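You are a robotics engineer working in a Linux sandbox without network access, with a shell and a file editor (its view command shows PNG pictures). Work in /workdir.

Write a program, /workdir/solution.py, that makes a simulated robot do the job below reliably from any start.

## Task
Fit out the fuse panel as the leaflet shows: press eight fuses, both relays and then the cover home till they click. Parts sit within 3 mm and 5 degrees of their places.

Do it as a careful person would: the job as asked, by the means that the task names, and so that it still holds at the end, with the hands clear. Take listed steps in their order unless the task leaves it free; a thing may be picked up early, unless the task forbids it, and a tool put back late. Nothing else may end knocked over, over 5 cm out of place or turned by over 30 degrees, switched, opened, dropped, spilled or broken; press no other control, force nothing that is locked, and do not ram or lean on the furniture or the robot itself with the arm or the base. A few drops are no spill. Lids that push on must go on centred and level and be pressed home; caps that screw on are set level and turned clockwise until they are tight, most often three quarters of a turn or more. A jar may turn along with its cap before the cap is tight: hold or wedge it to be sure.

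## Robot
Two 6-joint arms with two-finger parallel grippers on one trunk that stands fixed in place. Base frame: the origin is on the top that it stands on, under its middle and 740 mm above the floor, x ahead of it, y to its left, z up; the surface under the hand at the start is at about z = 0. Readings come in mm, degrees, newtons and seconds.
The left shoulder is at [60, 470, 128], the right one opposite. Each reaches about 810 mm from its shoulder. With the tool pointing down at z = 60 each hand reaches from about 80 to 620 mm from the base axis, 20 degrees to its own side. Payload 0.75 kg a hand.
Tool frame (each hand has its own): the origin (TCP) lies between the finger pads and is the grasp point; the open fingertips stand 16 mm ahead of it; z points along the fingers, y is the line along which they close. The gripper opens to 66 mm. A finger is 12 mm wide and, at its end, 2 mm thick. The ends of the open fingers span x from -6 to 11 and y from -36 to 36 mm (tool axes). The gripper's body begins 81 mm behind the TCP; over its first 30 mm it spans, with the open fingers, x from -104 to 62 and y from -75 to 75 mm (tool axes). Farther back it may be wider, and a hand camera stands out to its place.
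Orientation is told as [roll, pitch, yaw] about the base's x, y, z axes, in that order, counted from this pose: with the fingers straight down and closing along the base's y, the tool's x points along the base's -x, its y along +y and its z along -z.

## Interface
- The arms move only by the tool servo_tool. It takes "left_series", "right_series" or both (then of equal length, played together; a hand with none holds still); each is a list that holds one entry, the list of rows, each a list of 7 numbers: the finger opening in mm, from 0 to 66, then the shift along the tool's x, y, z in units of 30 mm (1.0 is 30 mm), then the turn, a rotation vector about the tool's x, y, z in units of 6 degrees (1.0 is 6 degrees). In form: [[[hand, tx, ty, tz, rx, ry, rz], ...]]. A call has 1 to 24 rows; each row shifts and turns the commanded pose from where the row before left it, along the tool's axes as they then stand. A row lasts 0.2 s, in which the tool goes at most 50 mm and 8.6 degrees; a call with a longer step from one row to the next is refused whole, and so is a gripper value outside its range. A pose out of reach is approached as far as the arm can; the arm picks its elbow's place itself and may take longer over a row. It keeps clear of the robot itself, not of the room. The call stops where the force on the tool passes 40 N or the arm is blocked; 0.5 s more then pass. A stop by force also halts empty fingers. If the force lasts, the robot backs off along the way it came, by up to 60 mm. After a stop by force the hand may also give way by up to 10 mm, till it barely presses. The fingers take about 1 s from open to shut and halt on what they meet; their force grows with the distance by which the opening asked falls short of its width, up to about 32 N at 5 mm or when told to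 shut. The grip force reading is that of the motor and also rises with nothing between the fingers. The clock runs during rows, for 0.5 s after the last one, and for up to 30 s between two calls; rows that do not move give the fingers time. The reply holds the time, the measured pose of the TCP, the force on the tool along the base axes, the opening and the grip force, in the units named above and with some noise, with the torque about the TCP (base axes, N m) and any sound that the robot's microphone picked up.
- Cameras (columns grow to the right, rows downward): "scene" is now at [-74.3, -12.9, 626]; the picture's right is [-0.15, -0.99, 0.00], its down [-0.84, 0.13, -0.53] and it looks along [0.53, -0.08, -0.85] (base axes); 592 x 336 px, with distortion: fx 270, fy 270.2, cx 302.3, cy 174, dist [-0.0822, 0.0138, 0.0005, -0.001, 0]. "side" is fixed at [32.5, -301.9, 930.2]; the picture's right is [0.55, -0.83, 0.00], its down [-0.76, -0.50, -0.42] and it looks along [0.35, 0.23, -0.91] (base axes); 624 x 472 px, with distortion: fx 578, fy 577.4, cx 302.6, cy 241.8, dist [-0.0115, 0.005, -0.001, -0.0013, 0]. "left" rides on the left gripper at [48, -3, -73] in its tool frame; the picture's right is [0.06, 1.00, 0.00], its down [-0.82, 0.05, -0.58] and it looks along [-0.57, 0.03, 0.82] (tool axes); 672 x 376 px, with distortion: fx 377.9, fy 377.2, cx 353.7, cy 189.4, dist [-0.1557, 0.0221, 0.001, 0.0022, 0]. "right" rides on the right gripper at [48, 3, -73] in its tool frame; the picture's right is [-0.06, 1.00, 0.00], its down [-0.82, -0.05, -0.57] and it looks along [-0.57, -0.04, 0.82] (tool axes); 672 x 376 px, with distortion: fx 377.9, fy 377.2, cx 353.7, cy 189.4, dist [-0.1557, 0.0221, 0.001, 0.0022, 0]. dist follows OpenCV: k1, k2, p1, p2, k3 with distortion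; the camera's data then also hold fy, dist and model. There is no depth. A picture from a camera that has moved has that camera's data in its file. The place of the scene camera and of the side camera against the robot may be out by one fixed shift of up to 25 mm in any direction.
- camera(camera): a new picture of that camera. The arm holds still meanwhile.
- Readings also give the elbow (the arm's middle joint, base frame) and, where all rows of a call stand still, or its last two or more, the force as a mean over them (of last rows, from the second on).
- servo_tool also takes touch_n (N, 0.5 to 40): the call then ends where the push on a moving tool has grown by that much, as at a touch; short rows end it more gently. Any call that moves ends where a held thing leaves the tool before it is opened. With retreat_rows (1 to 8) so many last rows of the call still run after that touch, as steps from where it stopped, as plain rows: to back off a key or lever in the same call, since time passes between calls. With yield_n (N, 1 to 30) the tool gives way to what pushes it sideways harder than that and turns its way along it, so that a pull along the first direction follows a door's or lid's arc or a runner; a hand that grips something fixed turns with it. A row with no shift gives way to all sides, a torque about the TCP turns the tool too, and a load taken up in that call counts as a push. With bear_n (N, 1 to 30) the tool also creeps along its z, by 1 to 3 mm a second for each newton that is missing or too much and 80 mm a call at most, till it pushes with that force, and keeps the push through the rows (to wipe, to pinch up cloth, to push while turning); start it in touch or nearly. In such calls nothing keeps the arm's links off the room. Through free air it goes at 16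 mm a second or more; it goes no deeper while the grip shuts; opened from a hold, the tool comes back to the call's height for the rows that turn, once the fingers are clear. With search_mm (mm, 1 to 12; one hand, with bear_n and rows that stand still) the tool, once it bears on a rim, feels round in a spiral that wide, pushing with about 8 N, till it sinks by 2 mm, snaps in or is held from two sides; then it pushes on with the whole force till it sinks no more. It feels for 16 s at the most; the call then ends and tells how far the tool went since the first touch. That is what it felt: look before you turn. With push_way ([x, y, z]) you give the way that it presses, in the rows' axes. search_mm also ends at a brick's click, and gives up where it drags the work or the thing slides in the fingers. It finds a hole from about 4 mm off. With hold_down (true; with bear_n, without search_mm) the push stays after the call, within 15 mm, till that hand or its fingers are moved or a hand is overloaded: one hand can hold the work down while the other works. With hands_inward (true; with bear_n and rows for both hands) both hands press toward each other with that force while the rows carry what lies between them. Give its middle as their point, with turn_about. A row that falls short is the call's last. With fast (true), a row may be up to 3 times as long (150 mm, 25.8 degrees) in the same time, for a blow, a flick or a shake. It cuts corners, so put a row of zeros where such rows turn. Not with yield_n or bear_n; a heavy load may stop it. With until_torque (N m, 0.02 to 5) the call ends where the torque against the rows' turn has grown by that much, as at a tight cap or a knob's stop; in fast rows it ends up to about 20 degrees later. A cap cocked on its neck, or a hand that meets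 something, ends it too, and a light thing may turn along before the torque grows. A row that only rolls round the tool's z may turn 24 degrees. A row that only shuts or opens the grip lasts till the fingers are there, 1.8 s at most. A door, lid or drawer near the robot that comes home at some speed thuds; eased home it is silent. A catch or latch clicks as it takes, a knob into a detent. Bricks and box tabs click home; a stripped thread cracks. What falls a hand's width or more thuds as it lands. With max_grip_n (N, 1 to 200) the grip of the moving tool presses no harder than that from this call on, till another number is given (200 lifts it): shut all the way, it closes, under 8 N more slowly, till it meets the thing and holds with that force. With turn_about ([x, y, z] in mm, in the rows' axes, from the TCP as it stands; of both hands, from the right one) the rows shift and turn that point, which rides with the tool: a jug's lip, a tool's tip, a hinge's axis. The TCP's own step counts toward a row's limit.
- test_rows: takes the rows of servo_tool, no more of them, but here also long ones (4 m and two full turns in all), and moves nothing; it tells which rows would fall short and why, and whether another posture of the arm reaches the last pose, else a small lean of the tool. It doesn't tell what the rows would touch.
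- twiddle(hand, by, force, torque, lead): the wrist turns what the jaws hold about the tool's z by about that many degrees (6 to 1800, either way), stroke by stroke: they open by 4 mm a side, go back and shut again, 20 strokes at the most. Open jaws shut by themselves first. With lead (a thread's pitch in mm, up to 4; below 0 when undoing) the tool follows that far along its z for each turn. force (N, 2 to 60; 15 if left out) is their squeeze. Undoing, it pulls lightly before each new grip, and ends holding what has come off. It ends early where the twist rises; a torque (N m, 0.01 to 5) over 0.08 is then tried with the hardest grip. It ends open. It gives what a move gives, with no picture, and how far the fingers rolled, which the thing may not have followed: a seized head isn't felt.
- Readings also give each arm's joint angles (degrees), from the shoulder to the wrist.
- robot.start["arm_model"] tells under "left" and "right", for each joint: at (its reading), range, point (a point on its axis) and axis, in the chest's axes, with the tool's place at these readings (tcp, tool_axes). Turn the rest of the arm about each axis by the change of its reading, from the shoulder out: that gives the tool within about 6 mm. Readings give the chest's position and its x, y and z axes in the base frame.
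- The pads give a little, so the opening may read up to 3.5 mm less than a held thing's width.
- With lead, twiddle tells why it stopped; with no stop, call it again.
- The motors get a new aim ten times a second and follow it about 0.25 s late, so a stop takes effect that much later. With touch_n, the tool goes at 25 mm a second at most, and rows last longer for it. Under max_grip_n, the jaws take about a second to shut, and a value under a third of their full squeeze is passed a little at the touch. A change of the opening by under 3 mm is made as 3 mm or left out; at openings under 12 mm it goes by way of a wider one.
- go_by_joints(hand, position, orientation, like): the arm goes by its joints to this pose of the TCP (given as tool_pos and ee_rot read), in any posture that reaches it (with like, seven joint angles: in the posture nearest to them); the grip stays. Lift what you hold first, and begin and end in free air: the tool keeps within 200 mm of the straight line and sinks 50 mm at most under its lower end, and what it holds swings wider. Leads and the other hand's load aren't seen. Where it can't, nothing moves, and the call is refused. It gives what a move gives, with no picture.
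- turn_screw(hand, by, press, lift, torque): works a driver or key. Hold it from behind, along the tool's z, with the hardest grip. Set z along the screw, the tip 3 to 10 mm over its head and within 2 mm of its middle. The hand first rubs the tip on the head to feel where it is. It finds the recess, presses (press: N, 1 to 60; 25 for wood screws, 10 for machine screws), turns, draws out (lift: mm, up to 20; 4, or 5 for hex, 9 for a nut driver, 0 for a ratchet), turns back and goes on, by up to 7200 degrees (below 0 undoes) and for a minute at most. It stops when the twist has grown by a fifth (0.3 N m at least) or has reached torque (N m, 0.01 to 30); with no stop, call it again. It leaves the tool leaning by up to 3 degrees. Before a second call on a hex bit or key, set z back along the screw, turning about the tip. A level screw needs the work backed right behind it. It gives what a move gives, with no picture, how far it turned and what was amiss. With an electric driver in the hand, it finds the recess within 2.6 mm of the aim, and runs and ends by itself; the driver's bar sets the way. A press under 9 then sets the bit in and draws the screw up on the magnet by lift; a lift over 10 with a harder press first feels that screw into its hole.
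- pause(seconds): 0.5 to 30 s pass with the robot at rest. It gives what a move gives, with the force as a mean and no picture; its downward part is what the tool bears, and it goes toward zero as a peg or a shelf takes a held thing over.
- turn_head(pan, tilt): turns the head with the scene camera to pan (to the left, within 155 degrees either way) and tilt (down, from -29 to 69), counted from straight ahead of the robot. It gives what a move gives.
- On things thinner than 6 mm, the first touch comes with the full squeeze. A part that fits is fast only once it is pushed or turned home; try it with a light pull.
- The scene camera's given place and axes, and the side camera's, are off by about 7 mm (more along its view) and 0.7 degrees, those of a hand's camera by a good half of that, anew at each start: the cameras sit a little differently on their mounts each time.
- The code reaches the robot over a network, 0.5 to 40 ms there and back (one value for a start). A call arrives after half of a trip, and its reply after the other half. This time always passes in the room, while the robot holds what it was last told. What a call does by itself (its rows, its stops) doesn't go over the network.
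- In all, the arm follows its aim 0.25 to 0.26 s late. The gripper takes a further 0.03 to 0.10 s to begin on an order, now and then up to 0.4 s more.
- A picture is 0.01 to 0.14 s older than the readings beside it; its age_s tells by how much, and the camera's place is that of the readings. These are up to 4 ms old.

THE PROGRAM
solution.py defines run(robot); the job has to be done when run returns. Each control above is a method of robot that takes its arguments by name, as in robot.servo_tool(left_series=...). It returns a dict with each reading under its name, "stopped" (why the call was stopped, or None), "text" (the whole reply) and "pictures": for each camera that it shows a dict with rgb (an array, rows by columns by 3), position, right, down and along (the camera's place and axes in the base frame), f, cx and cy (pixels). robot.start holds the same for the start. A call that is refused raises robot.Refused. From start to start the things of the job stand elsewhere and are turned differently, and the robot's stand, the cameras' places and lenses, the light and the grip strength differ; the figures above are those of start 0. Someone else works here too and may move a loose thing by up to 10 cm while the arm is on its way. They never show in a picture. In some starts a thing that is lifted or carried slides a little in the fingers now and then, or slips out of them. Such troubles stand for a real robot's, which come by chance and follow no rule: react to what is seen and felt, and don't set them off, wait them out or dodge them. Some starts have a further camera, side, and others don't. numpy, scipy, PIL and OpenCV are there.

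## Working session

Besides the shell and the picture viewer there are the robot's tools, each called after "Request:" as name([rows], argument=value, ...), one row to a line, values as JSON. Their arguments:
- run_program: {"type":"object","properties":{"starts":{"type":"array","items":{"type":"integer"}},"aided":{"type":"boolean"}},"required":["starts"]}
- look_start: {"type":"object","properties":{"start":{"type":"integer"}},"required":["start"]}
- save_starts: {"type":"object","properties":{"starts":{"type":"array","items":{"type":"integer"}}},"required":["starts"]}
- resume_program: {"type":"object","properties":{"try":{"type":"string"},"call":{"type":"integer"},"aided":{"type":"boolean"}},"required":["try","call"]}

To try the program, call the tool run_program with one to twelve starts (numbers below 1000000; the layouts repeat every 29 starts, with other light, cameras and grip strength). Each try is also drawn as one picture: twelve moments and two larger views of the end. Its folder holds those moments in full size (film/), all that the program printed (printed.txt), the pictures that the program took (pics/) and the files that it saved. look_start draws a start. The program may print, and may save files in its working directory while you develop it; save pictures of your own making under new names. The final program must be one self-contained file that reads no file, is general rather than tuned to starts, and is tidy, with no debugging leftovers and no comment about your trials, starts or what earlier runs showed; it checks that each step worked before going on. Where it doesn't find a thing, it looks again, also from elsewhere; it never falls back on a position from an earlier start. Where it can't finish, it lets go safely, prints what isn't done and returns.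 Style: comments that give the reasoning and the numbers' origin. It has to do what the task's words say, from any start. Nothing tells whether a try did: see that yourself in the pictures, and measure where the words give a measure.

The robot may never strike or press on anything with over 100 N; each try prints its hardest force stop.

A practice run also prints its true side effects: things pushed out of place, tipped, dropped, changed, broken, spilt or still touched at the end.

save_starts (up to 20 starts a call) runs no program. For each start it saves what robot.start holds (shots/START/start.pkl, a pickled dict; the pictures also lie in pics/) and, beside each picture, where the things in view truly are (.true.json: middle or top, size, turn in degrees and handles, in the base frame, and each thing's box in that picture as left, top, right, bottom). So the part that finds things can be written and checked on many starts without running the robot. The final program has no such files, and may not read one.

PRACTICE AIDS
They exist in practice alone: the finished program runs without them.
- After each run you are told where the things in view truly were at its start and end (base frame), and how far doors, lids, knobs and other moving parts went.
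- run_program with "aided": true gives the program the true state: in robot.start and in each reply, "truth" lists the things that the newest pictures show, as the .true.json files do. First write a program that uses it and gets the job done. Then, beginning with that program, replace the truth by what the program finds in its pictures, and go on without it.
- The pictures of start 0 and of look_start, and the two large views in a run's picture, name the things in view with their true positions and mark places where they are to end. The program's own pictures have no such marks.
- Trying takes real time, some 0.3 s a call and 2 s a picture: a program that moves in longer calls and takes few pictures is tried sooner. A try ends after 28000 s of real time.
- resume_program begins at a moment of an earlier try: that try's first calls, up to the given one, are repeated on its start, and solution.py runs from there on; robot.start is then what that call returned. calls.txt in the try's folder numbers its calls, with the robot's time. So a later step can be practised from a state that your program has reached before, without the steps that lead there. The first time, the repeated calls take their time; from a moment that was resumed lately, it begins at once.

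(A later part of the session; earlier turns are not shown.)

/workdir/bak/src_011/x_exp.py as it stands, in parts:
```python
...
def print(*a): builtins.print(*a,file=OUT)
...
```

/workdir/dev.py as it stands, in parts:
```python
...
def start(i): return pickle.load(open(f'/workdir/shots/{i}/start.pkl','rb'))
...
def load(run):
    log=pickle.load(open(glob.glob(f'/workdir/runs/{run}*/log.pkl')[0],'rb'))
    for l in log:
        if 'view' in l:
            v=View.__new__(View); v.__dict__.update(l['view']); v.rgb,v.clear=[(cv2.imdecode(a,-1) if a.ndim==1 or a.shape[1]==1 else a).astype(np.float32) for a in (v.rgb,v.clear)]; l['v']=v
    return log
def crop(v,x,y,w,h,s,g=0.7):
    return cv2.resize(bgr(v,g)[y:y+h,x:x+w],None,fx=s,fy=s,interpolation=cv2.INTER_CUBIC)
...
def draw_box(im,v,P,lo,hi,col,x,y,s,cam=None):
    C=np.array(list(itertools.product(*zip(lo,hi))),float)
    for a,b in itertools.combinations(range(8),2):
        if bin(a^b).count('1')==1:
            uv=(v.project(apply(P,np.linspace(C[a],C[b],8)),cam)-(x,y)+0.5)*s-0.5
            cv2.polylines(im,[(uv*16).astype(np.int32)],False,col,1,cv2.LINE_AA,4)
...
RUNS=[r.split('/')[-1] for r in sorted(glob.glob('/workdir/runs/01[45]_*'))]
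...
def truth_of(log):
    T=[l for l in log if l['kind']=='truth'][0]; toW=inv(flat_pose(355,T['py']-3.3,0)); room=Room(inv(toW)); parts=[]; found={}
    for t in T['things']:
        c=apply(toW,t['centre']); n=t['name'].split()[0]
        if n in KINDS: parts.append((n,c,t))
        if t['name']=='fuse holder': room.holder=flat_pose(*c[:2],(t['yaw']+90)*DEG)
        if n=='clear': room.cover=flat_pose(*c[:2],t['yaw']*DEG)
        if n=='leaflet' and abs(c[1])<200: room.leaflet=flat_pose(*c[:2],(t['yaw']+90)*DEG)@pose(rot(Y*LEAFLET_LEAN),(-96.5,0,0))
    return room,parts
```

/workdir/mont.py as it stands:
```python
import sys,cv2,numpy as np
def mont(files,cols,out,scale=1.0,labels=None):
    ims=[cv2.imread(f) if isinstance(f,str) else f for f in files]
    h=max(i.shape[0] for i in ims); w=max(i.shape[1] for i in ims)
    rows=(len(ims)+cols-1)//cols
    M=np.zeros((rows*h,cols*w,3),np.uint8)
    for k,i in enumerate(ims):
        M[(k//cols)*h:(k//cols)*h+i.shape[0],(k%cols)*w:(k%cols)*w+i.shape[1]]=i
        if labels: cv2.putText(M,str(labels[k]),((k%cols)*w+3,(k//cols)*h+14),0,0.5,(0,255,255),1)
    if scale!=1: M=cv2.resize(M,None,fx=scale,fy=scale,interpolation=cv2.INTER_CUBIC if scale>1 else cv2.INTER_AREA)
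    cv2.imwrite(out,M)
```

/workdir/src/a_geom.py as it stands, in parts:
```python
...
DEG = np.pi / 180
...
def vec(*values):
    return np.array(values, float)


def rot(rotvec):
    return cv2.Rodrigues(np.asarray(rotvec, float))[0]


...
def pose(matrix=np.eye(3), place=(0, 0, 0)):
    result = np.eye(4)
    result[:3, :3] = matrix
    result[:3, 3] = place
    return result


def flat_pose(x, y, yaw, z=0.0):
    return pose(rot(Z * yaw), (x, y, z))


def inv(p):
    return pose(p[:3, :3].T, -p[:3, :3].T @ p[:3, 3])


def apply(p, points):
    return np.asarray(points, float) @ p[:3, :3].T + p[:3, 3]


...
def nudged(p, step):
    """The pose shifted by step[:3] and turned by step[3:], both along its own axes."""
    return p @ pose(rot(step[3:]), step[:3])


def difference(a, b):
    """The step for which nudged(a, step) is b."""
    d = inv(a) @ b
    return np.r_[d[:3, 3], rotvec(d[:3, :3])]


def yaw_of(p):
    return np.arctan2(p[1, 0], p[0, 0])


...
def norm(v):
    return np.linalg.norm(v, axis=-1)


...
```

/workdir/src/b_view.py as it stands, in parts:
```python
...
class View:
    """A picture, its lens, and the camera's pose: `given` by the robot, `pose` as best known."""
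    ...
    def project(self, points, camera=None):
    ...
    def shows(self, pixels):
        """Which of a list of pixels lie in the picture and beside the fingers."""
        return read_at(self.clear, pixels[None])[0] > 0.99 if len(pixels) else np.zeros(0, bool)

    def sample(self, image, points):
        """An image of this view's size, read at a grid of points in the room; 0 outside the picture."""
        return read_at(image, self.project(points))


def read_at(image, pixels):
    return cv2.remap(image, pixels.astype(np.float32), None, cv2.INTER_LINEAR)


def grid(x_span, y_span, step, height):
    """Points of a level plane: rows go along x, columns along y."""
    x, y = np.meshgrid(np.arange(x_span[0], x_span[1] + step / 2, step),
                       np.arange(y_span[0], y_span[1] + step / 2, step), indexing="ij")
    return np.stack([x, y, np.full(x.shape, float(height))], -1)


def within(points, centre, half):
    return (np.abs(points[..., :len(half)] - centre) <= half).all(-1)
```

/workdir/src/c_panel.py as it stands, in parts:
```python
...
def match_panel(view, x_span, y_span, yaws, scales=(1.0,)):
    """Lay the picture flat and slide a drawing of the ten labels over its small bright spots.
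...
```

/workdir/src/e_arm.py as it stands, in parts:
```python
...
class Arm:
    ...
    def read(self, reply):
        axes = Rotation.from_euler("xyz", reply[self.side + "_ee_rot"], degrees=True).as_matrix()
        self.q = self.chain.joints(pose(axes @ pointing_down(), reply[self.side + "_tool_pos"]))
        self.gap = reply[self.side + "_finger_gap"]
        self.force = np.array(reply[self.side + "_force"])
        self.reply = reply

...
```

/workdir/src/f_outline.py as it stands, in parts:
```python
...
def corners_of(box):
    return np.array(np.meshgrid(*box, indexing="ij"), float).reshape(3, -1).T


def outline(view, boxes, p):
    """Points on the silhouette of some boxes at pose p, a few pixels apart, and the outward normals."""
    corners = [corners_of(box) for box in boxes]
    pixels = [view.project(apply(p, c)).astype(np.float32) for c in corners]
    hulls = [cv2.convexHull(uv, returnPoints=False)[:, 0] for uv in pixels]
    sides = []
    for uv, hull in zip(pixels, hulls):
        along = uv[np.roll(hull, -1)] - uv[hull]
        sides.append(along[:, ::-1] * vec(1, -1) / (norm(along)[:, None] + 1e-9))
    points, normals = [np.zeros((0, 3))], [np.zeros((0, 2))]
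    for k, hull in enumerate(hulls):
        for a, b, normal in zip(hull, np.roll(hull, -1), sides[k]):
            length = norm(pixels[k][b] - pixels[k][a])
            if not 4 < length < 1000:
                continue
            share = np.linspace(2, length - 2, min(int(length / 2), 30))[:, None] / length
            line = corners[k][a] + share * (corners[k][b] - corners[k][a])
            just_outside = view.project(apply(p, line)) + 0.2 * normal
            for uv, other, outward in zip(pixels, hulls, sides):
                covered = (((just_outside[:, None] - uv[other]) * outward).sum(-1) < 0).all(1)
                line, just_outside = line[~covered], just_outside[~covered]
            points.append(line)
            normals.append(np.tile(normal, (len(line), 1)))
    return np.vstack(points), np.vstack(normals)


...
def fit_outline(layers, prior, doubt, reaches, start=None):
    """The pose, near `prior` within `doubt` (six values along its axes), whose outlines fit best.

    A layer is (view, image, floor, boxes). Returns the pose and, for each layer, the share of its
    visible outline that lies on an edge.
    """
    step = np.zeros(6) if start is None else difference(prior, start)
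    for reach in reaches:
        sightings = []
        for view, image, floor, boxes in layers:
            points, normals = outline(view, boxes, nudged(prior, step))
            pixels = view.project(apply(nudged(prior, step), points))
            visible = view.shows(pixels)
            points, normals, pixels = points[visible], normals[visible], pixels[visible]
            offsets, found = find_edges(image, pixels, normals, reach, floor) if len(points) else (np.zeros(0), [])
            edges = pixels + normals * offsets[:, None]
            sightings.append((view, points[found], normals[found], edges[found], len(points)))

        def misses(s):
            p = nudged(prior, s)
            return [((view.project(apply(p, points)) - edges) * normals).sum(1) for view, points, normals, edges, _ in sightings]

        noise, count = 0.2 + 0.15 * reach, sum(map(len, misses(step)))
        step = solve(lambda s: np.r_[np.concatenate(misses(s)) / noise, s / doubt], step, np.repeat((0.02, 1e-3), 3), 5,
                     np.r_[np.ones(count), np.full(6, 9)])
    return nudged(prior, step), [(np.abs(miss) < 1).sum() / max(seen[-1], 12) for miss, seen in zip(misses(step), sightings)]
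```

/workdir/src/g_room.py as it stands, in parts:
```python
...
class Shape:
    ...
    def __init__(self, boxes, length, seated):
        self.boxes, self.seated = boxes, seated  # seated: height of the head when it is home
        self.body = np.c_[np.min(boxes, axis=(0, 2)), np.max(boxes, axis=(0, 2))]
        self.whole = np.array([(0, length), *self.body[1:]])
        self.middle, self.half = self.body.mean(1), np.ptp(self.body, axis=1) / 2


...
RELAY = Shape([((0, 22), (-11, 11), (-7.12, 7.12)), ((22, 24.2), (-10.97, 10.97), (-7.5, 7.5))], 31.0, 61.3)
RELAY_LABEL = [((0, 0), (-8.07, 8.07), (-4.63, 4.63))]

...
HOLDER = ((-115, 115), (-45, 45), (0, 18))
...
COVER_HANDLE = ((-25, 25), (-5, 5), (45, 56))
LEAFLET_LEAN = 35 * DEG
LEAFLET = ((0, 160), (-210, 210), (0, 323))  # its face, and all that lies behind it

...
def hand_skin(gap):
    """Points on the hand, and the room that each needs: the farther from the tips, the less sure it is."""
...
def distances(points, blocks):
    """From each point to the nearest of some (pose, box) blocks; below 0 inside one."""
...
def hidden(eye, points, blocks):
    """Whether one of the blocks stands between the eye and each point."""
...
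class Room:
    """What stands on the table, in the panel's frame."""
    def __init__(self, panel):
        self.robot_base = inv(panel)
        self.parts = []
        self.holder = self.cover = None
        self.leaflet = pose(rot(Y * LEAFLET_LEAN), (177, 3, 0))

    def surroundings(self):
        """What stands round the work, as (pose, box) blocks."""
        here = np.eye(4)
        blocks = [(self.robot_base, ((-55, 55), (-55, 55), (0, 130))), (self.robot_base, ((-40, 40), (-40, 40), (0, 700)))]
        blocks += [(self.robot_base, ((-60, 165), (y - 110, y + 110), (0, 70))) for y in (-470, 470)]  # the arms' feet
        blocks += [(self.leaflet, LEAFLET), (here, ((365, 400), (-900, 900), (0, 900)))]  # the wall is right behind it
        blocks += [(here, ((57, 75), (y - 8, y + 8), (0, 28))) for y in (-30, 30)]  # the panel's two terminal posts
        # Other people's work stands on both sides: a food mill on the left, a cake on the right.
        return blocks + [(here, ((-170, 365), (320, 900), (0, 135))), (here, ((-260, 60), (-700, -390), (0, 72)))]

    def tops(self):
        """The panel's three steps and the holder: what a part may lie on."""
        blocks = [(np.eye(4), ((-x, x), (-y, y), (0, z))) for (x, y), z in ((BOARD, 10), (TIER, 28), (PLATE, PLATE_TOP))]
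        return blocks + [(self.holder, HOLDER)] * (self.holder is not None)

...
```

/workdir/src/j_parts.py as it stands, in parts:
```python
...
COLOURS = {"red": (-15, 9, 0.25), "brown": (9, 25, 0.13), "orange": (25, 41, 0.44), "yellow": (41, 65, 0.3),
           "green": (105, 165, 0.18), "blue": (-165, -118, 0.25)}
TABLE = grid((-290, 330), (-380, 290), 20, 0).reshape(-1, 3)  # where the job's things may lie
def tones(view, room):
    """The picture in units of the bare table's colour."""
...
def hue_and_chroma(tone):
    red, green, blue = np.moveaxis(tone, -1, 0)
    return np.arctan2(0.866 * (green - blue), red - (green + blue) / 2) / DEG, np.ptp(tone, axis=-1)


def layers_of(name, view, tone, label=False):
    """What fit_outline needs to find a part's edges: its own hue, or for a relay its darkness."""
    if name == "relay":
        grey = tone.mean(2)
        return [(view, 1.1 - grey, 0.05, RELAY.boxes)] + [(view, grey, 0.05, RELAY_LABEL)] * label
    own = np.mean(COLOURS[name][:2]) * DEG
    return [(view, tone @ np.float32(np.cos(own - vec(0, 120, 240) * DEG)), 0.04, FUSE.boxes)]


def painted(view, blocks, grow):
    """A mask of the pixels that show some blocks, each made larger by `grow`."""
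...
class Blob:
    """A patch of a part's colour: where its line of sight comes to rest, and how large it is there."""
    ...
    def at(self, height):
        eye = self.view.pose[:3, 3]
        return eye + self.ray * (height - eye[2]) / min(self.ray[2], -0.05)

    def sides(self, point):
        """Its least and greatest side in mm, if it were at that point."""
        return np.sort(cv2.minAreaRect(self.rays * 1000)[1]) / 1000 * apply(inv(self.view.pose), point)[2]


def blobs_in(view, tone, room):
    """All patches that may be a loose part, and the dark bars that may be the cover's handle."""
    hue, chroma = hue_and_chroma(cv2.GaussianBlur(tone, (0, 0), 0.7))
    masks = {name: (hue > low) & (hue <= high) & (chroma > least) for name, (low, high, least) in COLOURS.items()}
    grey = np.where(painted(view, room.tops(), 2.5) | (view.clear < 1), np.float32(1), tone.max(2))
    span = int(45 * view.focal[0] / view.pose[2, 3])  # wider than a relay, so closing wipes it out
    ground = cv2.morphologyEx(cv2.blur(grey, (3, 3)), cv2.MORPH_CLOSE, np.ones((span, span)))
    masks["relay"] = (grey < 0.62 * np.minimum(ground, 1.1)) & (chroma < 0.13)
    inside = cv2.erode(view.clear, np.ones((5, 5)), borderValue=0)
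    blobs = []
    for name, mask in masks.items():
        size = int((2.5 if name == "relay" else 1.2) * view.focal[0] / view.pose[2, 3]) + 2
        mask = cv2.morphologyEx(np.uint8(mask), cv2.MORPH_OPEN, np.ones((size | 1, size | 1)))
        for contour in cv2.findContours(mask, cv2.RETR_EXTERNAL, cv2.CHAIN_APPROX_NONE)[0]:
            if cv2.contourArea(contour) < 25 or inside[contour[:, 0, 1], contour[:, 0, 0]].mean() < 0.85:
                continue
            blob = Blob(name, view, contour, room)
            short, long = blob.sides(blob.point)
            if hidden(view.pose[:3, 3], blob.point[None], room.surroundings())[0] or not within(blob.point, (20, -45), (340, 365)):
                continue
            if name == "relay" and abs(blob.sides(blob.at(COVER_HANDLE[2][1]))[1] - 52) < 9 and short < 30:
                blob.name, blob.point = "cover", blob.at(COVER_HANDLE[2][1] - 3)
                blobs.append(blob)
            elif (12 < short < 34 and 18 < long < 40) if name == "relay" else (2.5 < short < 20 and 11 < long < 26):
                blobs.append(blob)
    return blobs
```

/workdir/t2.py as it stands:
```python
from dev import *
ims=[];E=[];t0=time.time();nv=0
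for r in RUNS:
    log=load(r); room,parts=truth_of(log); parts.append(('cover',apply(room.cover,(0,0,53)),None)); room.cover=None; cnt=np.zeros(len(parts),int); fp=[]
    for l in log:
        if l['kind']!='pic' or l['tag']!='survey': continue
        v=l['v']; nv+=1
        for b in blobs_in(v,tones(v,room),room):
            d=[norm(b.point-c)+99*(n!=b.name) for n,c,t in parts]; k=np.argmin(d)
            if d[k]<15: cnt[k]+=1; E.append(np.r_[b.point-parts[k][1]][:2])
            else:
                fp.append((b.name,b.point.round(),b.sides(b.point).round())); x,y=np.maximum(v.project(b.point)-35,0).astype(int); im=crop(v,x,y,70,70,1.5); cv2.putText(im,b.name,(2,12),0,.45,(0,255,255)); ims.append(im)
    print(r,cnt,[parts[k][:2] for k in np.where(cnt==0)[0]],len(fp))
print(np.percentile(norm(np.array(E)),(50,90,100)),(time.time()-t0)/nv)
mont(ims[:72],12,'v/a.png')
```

View /workdir/v/a.png

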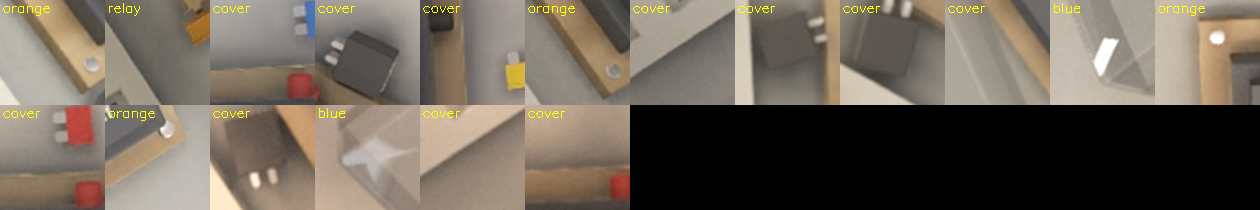

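```bash
cd /workdir; python3 - <<'E'
p='/workdir/src/j_parts.py'; s=open(p).read()
a=s.index('def blobs_in(')
s=s[:a]+'''def blobs_in(view, tone, room):
    """All patches that may be a loose part, and the dark bars that may be the cover's handle."""
    scale = view.focal[0] / view.pose[2, 3]  # pixels to the mm
    hue, chroma = hue_and_chroma(cv2.GaussianBlur(tone, (0, 0), 0.7))
    masks = [(name, (hue > low) & (hue <= high) & (chroma > least), chroma + 0.05) for name, (low, high, least) in COLOURS.items()]
    grey = cv2.blur(tone.max(2), (2, 2))
    table = np.where(painted(view, room.tops(), 2.5) | (view.clear < 1), np.float32(1), grey)
    ground = np.minimum(cv2.morphologyEx(table, cv2.MORPH_CLOSE, np.ones((int(45 * scale),) * 2)), 1.1)  # wipes out a relay
    # A relay in the board's shadow only stands out at a darker level.
    masks += [("relay", (table < share * ground) & (chroma < 0.13), 1 / (grey + 0.02)) for share in (0.62, 0.5, 0.4, 0.32)]
    inside = cv2.erode(view.clear, np.ones((5, 5)), borderValue=0)
    blobs = []
    for name, mask, strength in masks:
        size = int((3 if name == "relay" else 1.2) * scale + 2) | 1
        mask = cv2.morphologyEx(np.uint8(mask), cv2.MORPH_OPEN, np.ones((size, size)))
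        for contour in cv2.findContours(mask, cv2.RETR_EXTERNAL, cv2.CHAIN_APPROX_NONE)[0]:
            rim = np.float32(contour[:, 0])
            if cv2.contourArea(contour) < 25 or read_at(inside, rim[None]).mean() < 0.85:
                continue
            outward = (rim - rim.mean(0)) / (norm(rim - rim.mean(0))[:, None] + 1e-6)
            if np.median(read_at(strength, (rim - 2 * outward)[None]) / read_at(strength, (rim + 3 * outward)[None])) < 1.45:
                continue  # shadows and the grain of wood have no sharp edge
            blob = Blob(name, view, contour, room)
            short, long = blob.sides(blob.point)
            if name == "relay" and abs(blob.sides(blob.at(HANDLE_TOP))[1] - 52) < 9 and 7 < short < 30:
                blob.name, blob.point = "cover", blob.at(HANDLE_TOP - 3)
            elif not ((12 < short < 34 and 18 < long < 40) if name == "relay" else (2.5 < short < 20 and 11 < long < 26)):
                continue
            if (within(blob.point, TABLE.mean(0)[:2], np.ptp(TABLE, axis=0)[:2] / 2 + 40)
                    and not hidden(view.pose[:3, 3], blob.point[None], room.surroundings())[0]
                    and all(other.name != blob.name or norm(other.point - blob.point) > 10 for other in blobs)):
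                blobs.append(blob)
    return blobs
'''
open(p,'w').write(s)
p='/workdir/src/g_room.py'; s=open(p).read()
s=s.replace("LEAFLET_LEAN =","HANDLE_TOP = COVER_HANDLE[2][1]\nLEAFLET_LEAN =")
open(p,'w').write(s)
E
python3 t2.py; cp v/a.png v/b.png
cat > t.py <<'E'
from dev import *
ims=[]
for r in ('014_start12','015_start47'):
    log=load(r); room,parts=truth_of(log)
    g=apply(room.holder,grid((-130,130),(-60,60),0.5,18)); A=0;B=0
    for l in log:
        if l['kind']=='pic' and l['tag']=='survey':
            v=l['v']; c=(v.sample(v.clear,g)>0.99)[...,None]; A=A+v.sample(tones(v,room),g)*c; B=B+c
    ims.append(np.uint8(np.clip(A/np.maximum(B,1)*150,0,255))[...,::-1].transpose(1,0,2).copy())
    g=grid((0,130),(-240,20),0.5,0); pts=apply(room.leaflet,np.stack([g[...,2],g[...,1],g[...,0]],-1))
    for l in log:
        if l['kind']=='pic' and l['tag']=='leaflet':
            v=l['v']; ims.append(np.uint8(v.sample(v.rgb,pts))[...,::-1].copy())
            t=v.sample(v.rgb[...,2],pts); m=t<0.6*np.percentile(t,90); lab,_=ndimage.label(m); k=lab[130,220]; ii,jj=np.where(lab==k); print(g[ii.min(),jj.min()],g[ii.max(),jj.max()])
b=cv2.imread('v/b.png'); mont(ims,3,'v/a.png'); a=cv2.imread('v/a.png'); b=np.pad(b,((0,0),(0,a.shape[1]-b.shape[1]),(0,0))); cv2.imwrite('v/a.png',np.vstack([a,b]))
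E
python3 t.py
```

```text
014_start12 [4 2 3 3 2 2 3 4 3 2 3] [] 0
014_start13 [4 3 2 3 4 3 2 2 2 3 3] [] 1
014_start27 [1 2 1 4 3 4 2 2 3 3 1] [] 0
014_start7 [3 4 1 4 5 1 4 1 2 2 3] [] 0
015_start35 [5 3 5 4 2 5 5 4 3 3 3] [] 0
015_start39 [4 5 5 2 2 3 1 4 2 2 1] [] 1
015_start43 [1 1 5 1 3 3 3 6 2 4 1] [] 2
015_start47 [4 4 5 4 3 4 3 2 2 2 1] [] 1
015_start48 [2 2 3 3 3 2 3 6 3 0 1] [('relay', array([  -1. , -129.7,   12. ]))] 1
015_start50 [4 4 4 3 2 3 3 4 3 2 2] [] 2
015_start51 [5 4 3 4 1 2 2 2 1 2 2] [] 0
015_start57 [4 2 1 3 5 3 3 3 2 1 0] [('cover', array([-178. ,  183.3,   53. ]))] 1
[ 4.96  7.13 10.89] 0.058792064881183694
[  21.  -199.5    0. ] [ 97.  -51.5   0. ]
[  25.5 -203.5    0. ] [111. -60.   0.]
[  18.5 -204.     0. ] [ 95.5 -56.    0. ]
[   0. -240.    0.] [130.  20.   0.]/workdir/src/j_parts.py:89: RuntimeWarning: divide by zero encountered in divide
  if np.median(read_at(strength, (rim - 2 * outward)[None]) / read_at(strength, (rim + 3 * outward)[None])) < 1.45:
```

View /workdir/v/a.png

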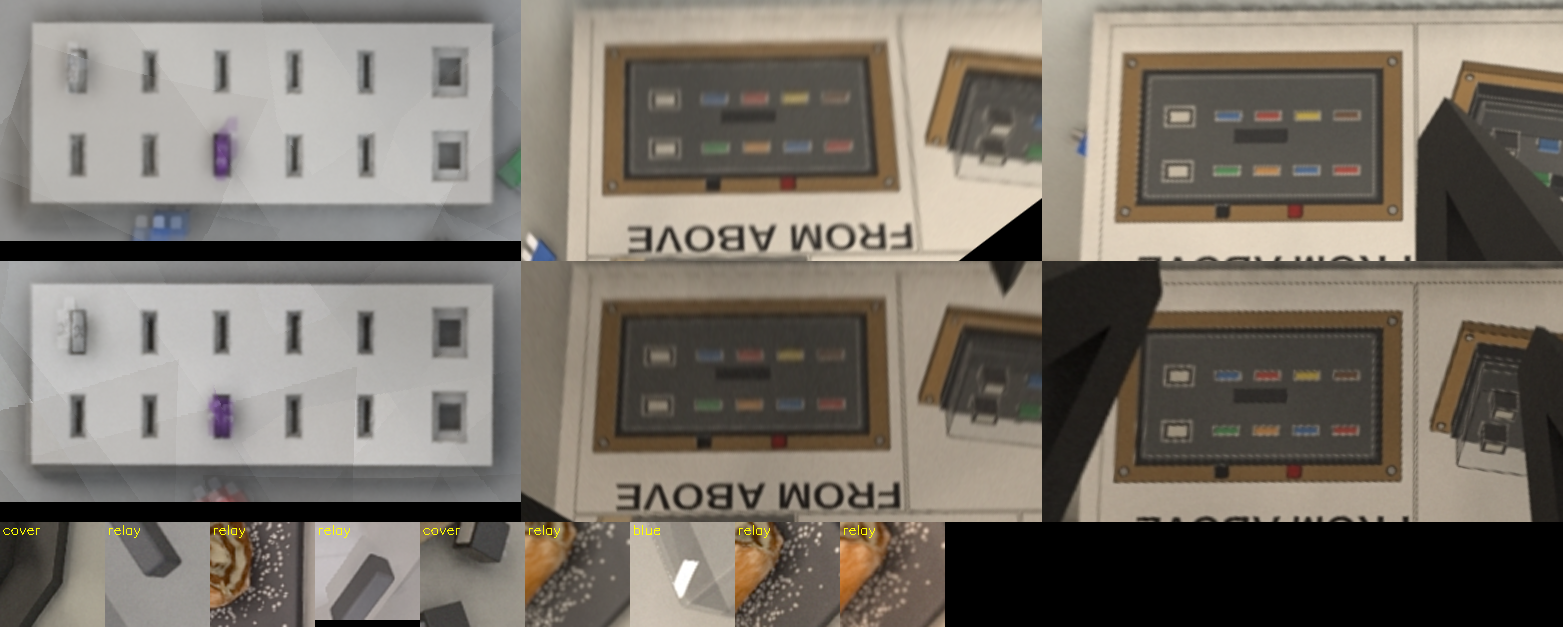

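```bash
cd /workdir; cat > t.py <<'E'
from dev import *
from scipy.optimize import least_squares
obs=[]
for r in RUNS:
    log=load(r); room,parts=truth_of(log)
    if not any(t['name']=='leaflet' and abs(t['centre'][1])<300 for t in [l for l in log if l['kind']=='truth'][0]['things']): continue
    foot=room.leaflet@pose(rot(-Y*LEAFLET_LEAN))
    for l in log:
        if l['kind']=='pic' and l['tag'] in('leaflet','survey','close3','close4','close5'):
            v=l['v']; c=apply(room.leaflet,(0,-130,60)); uv=v.project(c)
            if not v.shows(uv[None])[0]: continue
            t=cv2.GaussianBlur(v.rgb[...,2],(0,0),.7); x,y=uv.astype(int); w=np.percentile(t[max(y-110,0):y+110,max(x-110,0):x+110],85)
            m=ndimage.binary_fill_holes(t<0.62*w); m=ndimage.binary_opening(m,np.ones((7,7))); lab,_=ndimage.label(m); k=lab==lab[y,x]
            if lab[y,x]==0 or (v.clear[k]<1).any() or k[0].any() or k[-1].any() or k[:,0].any() or k[:,-1].any(): continue
            cn=max(cv2.findContours(np.uint8(k),0,1)[0],key=len); q=cv2.approxPolyDP(cv2.convexHull(cn),8,True)[:,0].astype(float)
            if len(q)==4: obs.append((r,v,foot,q))
print(len(obs))
def res(p):
    out=[]
    for r,v,foot,q in obs:
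        C=apply(foot@pose(rot(Y*p[0]*DEG),(p[1],0,0)),[(0,y,z) for y in p[2:4] for z in p[4:6]]); uv=v.project(C)
        out.append([q[norm(q-u).argmin()]-u for u in uv])
    return np.ravel(out)
s=least_squares(res,[35,0,-202,-55,22,100],loss='soft_l1'); print(s.x,np.abs(s.fun).reshape(len(obs),-1).max(1))
E
python3 t.py
```

```text
20
[  29.11   -1.77 -195.4   -60.78   27.87  109.75] [  5.72   7.8    4.24   7.88   4.17   6.06   4.77 200.92   4.11  74.75   2.68   2.14   2.05  43.8    5.69   3.81   2.1    5.88   2.78   3.64]
```

```bash
cd /workdir; cat >> t.py <<'E'
e=np.abs(s.fun).reshape(len(obs),-1).max(1); obs=[o for o,k in zip(obs,e) if k<10]; names=sorted({o[0] for o in obs})
def res(p):
    out=[]
    for r,v,foot,q in obs:
        n=p[6+3*names.index(r):][:3]
        C=apply(foot@flat_pose(n[0],n[1],n[2]*DEG)@pose(rot(Y*p[0]*DEG),(p[1],0,0)),[(0,y,z) for y in p[2:4] for z in p[4:6]]); uv=v.project(C)
        out.append([q[norm(q-u).argmin()]-u for u in uv])
    return np.r_[np.ravel(out),p[6:]*np.tile((.5,.5,2),len(names))]
s=least_squares(res,np.r_[s.x,np.zeros(3*len(names))],loss='soft_l1'); print(s.x[:6],s.x[6:].reshape(-1,3),np.abs(s.fun[:8*len(obs)]).reshape(len(obs),-1).max(1))
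ims=[]
for i in (3,5,9,13):
    st=start(i); v=View(st['pictures']['scene']); _,panel,_=match_panel(v,(150,550),(-350,350),np.arange(-30,31,3)*DEG); v.pose=inv(panel)@v.pose
    im=crop(v,100,0,400,200,1.7)
    for lean,col in ((35,(0,0,255)),(28,(0,255,0)),(20,(255,0,0))):
        draw_box(im,v,pose(rot(Y*lean*DEG),(177,3,0)),(0,-210,0),(0,210,265/np.cos(lean*DEG)),col,100,0,1.7)
    ims.append(im)
mont(ims,2,'v/a.png')
E
rm v/a.png; python3 t.py
```

```text
20
[  29.11   -1.77 -195.4   -60.78   27.87  109.75] [  5.72   7.8    4.24   7.88   4.17   6.06   4.77 200.92   4.11  74.75   2.68   2.14   2.05  43.8    5.69   3.81   2.1    5.88   2.78   3.64]
[  28.82   -0.84 -195.87  -60.65   27.12  110.27] [[ 3.77 -0.45 -0.35]
 [ 0.3  -1.67 -0.32]
 [-1.27 -2.09 -0.09]
 [ 0.28  0.36 -0.34]
 [ 0.84  0.02 -0.02]
 [ 0.71 -1.2  -0.57]
 [-1.34  0.91  0.21]
 [-1.39  0.04  0.25]
 [-0.01  1.59  0.16]
 [ 0.22  0.87  0.1 ]
 [-0.73  0.99 -0.35]] [1.21 6.11 2.59 5.81 1.87 6.98 5.58 1.79 2.26 2.5  2.65 3.57 2.13 2.21 3.68 3.57 1.75]
```

View /workdir/v/a.png

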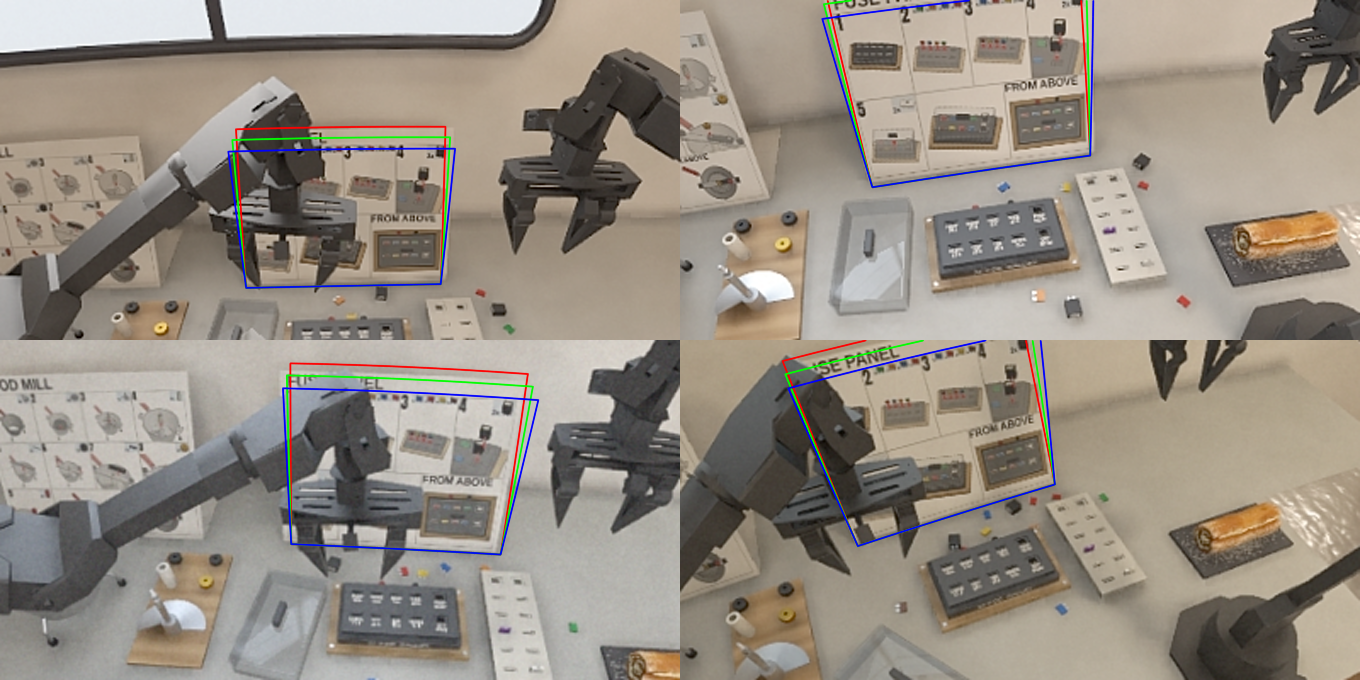

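```bash
cd /workdir; python3 - <<'E'
p='/workdir/src/g_room.py'; s=open(p).read()
s=s.replace("LEAFLET_LEAN = 35 * DEG","LEAFLET_LEAN = 28 * DEG").replace("((0, 160), (-210, 210), (0, 323))","((0, 170), (-210, 210), (0, 301))")
s=s.replace("self.boxes, self.seated = boxes, seated  # seated: height of the head when it is home","self.solids, self.seated = [corners_of(box) for box in boxes], seated  # seated: the head's height at home")
s=s.replace("RELAY_LABEL = [((0, 0), (-8.07, 8.07), (-4.63, 4.63))]","RELAY_LABEL = [corners_of(((0, 0), (-8.07, 8.07), (-4.63, 4.63)))]")
s=s.replace("self.leaflet = pose(rot(Y * LEAFLET_LEAN), (177, 3, 0))","self.leaflet = flat_pose(177, 0, 0)  # the middle of its foot; till it is measured, a guess")
s=s.replace("blocks += [(self.leaflet, LEAFLET), (here, ((365, 400), (-900, 900), (0, 900)))]  # the wall is right behind it","blocks += [(self.leaflet @ LEAFLET_FACE, LEAFLET), (here, ((372, 470), (-900, 900), (0, 900)))]  # and the wall")
s=s.replace("LEAFLET_LEAN = 28 * DEG","LEAFLET_FACE = pose(rot(Y * 28 * DEG))")
open(p,'w').write(s)
p='/workdir/src/f_outline.py'; s=open(p).read()
s=s.replace('''def outline(view, boxes, p):
    """Points on the silhouette of some boxes at pose p, a few pixels apart, and the outward normals."""
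    corners = [corners_of(box) for box in boxes]
''','''def outline(view, corners, p):
    """Points on the silhouette of some convex solids at pose p, a few pixels apart, and the outward normals."""
''').replace("(view, image, floor, boxes)","(view, image, floor, solids)").replace("floor, boxes in layers","floor, solids in layers").replace("outline(view, boxes,","outline(view, solids,")
open(p,'w').write(s)
p='/workdir/src/j_parts.py'; s=open(p).read()
s=s.replace("RELAY.boxes","RELAY.solids").replace("FUSE.boxes","FUSE.solids")
s=s.replace("if np.median(read_at(strength, (rim - 2 * outward)[None]) / read_at(strength, (rim + 3 * outward)[None])) < 1.45:","within_rim, beyond = (read_at(strength, (rim + way * outward)[None]) for way in (-2, 3))\n            if np.median(within_rim / (beyond + 1e-6)) < 1.45:")
open(p,'w').write(s)
p='/workdir/dev.py'; s=open(p).read()
s=s.replace("@pose(rot(Y*LEAFLET_LEAN),(-96.5,0,0))","@pose(place=(-96.5,0,0))")
open(p,'w').write(s)
E
cat > src/l_fixtures.py <<'E'

# ---------------------------------------------------------------- the holder and the leaflet

# The holder's two rows of slots, five for fuses and one for a relay: middles and half sizes.
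SLOTS = [((x, y), (3, 10)) for x in (-92, -56, -20, 16, 52) for y in (-21, 21)] + [((94, y), (7, 9)) for y in (-21, 21)]

# The leaflet's drawing "from above" is a dark rectangle on the white card.
DRAWING = apply(LEAFLET_FACE, corners_of(((0, 0), (-197, -59.5), (26, 110.5))))


def find_holder(views, room):
    """Lay all pictures flat at the height of its top, and slide a drawing of its slots over them."""
    def best_fit(frame, spans, step, yaws):
        half = np.full(2, 120.0) if np.ptp(yaws) > 1 else vec(120, 50)
        area = apply(frame, grid(*(spans + np.c_[-half, half]), step, HOLDER[2][1]))
        ink, count = 0, 1e-3
        for view in views:
            light = view.sample(cv2.GaussianBlur(view.rgb.mean(2), (0, 0), 0.7), area) + 8
            usable = view.sample(view.clear * ~painted(view, room.tops()[:3], 5), area) > 0.99
            light[~usable] = 8
            ground = cv2.morphologyEx(light, cv2.MORPH_CLOSE, np.ones((int(22 / step) | 1,) * 2))
            ink, count = ink + np.clip(np.log(ground / light), 0, 0.6) * usable, count + usable
        stencil, fits = grid(*np.c_[-half, half], step, 0), []
        for yaw in yaws:
            drawing = np.float32(np.any([within(stencil @ rot(Z * yaw), *slot) for slot in SLOTS], axis=0))
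            scores = cv2.matchTemplate(np.float32(ink / count), cv2.GaussianBlur(drawing, (0, 0), 1.5 / step), cv2.TM_CCOEFF_NORMED)
            place = spans[:, 0] + step * np.array(np.unravel_index(scores.argmax(), scores.shape))
            fits.append((scores.max(), frame @ flat_pose(*place, yaw)))
        return max(fits, key=lambda fit: fit[0])

    score, rough = best_fit(np.eye(4), np.c_[TABLE.min(0), TABLE.max(0)][:2], 2.5, np.arange(-90, 90, 2.5) * DEG)
    fits = [best_fit(rough @ flat_pose(0, 0, turn), np.tile((-14, 14), (2, 1)), 0.7, np.arange(-3, 3.1, 0.4) * DEG)
            for turn in (0, np.pi)]
    score, found = max(fits, key=lambda fit: fit[0])
    dbg('holder', score)
    return found if score > 0.4 else None


def find_leaflet(views, guess):
    """The pose of the leaflet's foot, from its drawing; None if that is not seen near the guess."""
    layers = [(view, 1 - view.rgb[..., 2] / np.percentile(view.rgb[view.clear > 0][:, 2], 85), 0.1, [DRAWING]) for view in views]
    ring = np.array([DRAWING.mean(0) + share * (corner + way * (other - corner) - DRAWING.mean(0)) for share in (0.85, 1.15)
                     for corner, other in zip(DRAWING[[0, 1, 3, 2]], DRAWING[[1, 3, 2, 0]]) for way in np.arange(0, 1, 0.1)])
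    shifts = grid((-80, 80), (-80, 80), 4, 0).reshape(-1, 1, 3)
    scores = sum((view.sample(dark * view.clear, apply(guess, ring + shifts))
                  - 0.35 * view.sample(view.clear, apply(guess, ring + shifts))) @ np.repeat((1, -1), 40) for view, dark, *_ in layers)
    start = nudged(guess, np.r_[shifts[scores.argmax(), 0], 0, 0, 0])
    found, shares = fit_outline(layers, start, vec(10, 10, 0.5, 0.2 * DEG, 0.2 * DEG, 8 * DEG), (14, 10, 6, 3))
    dbg('leaflet', shares)
    return flat_pose(*found[:2, 3], yaw_of(found)) if max(shares) > 0.3 else None
E
cat >> dev.py <<'E'
dbg=lambda *a:print('   ',*a)
E
cat > t.py <<'E'
from dev import *
for r in RUNS:
    log=load(r); room,parts=truth_of(log); R=Room(inv(room.robot_base)); V=lambda tag:[l['v'] for l in log if l['kind']=='pic' and l['tag']==tag]
    t0=time.time(); h=find_holder(V('survey'),R); t1=time.time(); l1=find_leaflet(V('leaflet')[:1],R.leaflet); l2=find_leaflet(V('leaflet'),R.leaflet)
    f=lambda a,b:None if b is None else difference(a,b)[[0,1,5]]/(1,1,DEG)
    print(r,f(room.holder,h),f(room.leaflet,l1),f(room.leaflet,l2),room.leaflet[:2,3],round(t1-t0,1))
E
python3 t.py
```

```text
    holder 0.74700946
    leaflet [np.float64(1.0)]
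    leaflet [np.float64(1.0), np.float64(1.0)]
014_start12 [ 0.7 -2.6  0.2] [-0.67 -1.12  0.5 ] [-0.46 -0.86  0.31] [175.56  33.67] 1.3
    holder 0.7845291
    leaflet [np.float64(1.0)]
    leaflet [np.float64(0.7758620689655172), np.float64(1.0)]
014_start13 [ 0.  -4.  -0.2] [-2.11 -3.    0.02] [-1.75 -1.58 -0.24] [177.5   3.3] 1.3
    holder 0.7852424
    leaflet [np.float64(1.0)]
    leaflet [np.float64(1.0), np.float64(0.7666666666666667)]
014_start27 [-1.5  -3.78 -1.1 ] [-3.42 -2.7   0.22] [-3.68 -2.49  0.19] [177.5   3.3] 1.2
    holder 0.79372215
    leaflet [np.float64(1.0)]
    leaflet [np.float64(1.0), np.float64(1.0)]
014_start7 [ 0.  -4.  -0.2] [-2.87 -0.2   0.21] [-2.31 -0.75 -0.02] [158.87  37.89] 1.3
    holder 0.77820677
    leaflet [np.float64(1.0)]
    leaflet [np.float64(1.0), np.float64(0.7176470588235294)]
015_start35 [ 0.  -3.3  0.2] [-2.5  -0.29  0.41] [-2.48 -0.39  0.31] [176.56  31.67] 1.3
    holder 0.7847449
    leaflet [np.float64(1.0)]
    leaflet [np.float64(1.0), np.float64(0.75)]
015_start39 [-0.7 -3.3 -0.2] [-2.31 -2.83  0.19] [-2.25 -2.32 -0.01] [173.56  26.67] 1.3
    holder 0.81911063
    leaflet [np.float64(1.0)]
    leaflet [np.float64(0.8434782608695652), np.float64(0.5)]
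015_start43 [ 0.7 -2.6  0.2] [-0.67  1.44 -0.08] [-1.9   1.1   0.31] [177.5   3.3] 1.2
    holder 0.793619
    leaflet [np.float64(1.0)]
    leaflet [np.float64(1.0), np.float64(0.9888888888888889)]
015_start47 [ 0.7 -4.  -0.2] [-1.16 -0.21  0.16] [-1.5  -0.24  0.23] [170.5 -29.7] 1.2
    holder 0.82594943
    leaflet [np.float64(1.0)]
    leaflet [np.float64(1.0), np.float64(1.0)]
015_start48 [-1.8 -3.3 -0.2] [-16.39  25.88  -3.37] [-16.85  25.43  -3.26] [170.63 -20.75] 1.2
    holder 0.75967747
    leaflet [np.float64(1.0)]
    leaflet [np.float64(0.75), np.float64(0.75)]
015_start50 [ 1.8 -2.6  0.6] [-0.99  0.89 -0.07] [-0.62  1.52 -0.23] [177.5   3.3] 1.3
    holder 0.7407068
    leaflet [np.float64(1.0)]
    leaflet [np.float64(1.0), np.float64(0.9833333333333333)]
015_start51 [ 1.8 -4.   0.2] [-0.56  1.01 -0.04] [-0.85  0.41  0.05] [177.5   3.3] 1.3
    holder 0.7278026
    leaflet [np.float64(1.0)]
    leaflet [np.float64(0.7391304347826086), np.float64(0.75)]
015_start57 [ 0.  -4.   0.2] [-0.87  0.34 -0.04] [-0.48  0.79 -0.35] [177.5   3.3] 1.2
```

```bash
cd /workdir; cat > t.py <<'E'
from dev import *
for r in RUNS:
    log=load(r); T=[l for l in log if l['kind']=='truth'][0]
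    print(r,T['py'],[(t['centre'][:2],t['yaw']) for t in T['things'] if t['name']=='leaflet' and t['centre'][1]<200])
E
python3 t.py; cat runs/015_start48/printed.txt | head; grep -n "" runs/015_start48/calls.txt | head -3
```

```text
014_start12 -60 [([627.0, -33.0], -92.0)]
014_start13 -160 [([629.0, -160.0], -90.0)]
014_start27 -110 [([629.0, -110.0], -90.0)]
014_start7 -110 [([610.0, -67.0], -85.0)]
015_start35 -10 [([628.0, 15.0], -92.0)]
015_start39 -60 [([625.0, -40.0], -92.0)]
015_start43 -60 [([629.0, -60.0], -90.0)]
015_start47 -60 [([622.0, -93.0], -90.0)]
015_start48 -60 [([606.0, -58.0], -90.0), ([622.0, -79.0], -87.0)]
015_start50 -60 [([629.0, -60.0], -90.0)]
015_start51 -60 [([629.0, -60.0], -90.0)]
015_start57 -60 [([629.0, -60.0], -90.0)]
1:1 0.9 s go_by_joints
2:2 1.6 s go_by_joints
3:3 3.2 s servo_tool
```

```bash
cd /workdir; cat > t.py <<'E'
from dev import *
dbg=lambda *a:None
import dev; dev.dbg=dbg
log=load('015_start48'); room,parts=truth_of(log); L0=flat_pose(155,4,0); prev=None
for l in log:
    if l['kind']=='mv' and l['t']>20:
        if prev is not None and prev['side']==l['side']:
            d=distances(apply(l['hand'],hand_skin(66)[0]),[(L0@LEAFLET_FACE,LEAFLET)]).min()
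            if d<25: print('  near',round(l['t']),l['side'],l['tag'],round(d,1))
        prev=l
    if l['kind']=='pic' and l['v'].shows(l['v'].project(apply(L0,DRAWING))).sum()>=4:
        f=find_leaflet([l['v']],L0); print(round(l['t']),l['tag'],None if f is None else (f[:2,3],round(yaw_of(f)/DEG)))
E
python3 t.py
```

```text
114 leaflet (array([152.91,   4.24]), 0)
120 leaflet (array([153.47,   3.57]), -1)
126 survey (array([151.69,   4.79]), 0)
159 survey (array([153.59,   4.64]), 0)
  near 165 right survey 9.1
  near 166 right survey 8.6
166 survey (array([167.47, -23.64]), 3)
  near 184 left cover 5.0
  near 185 left cover 4.6
```

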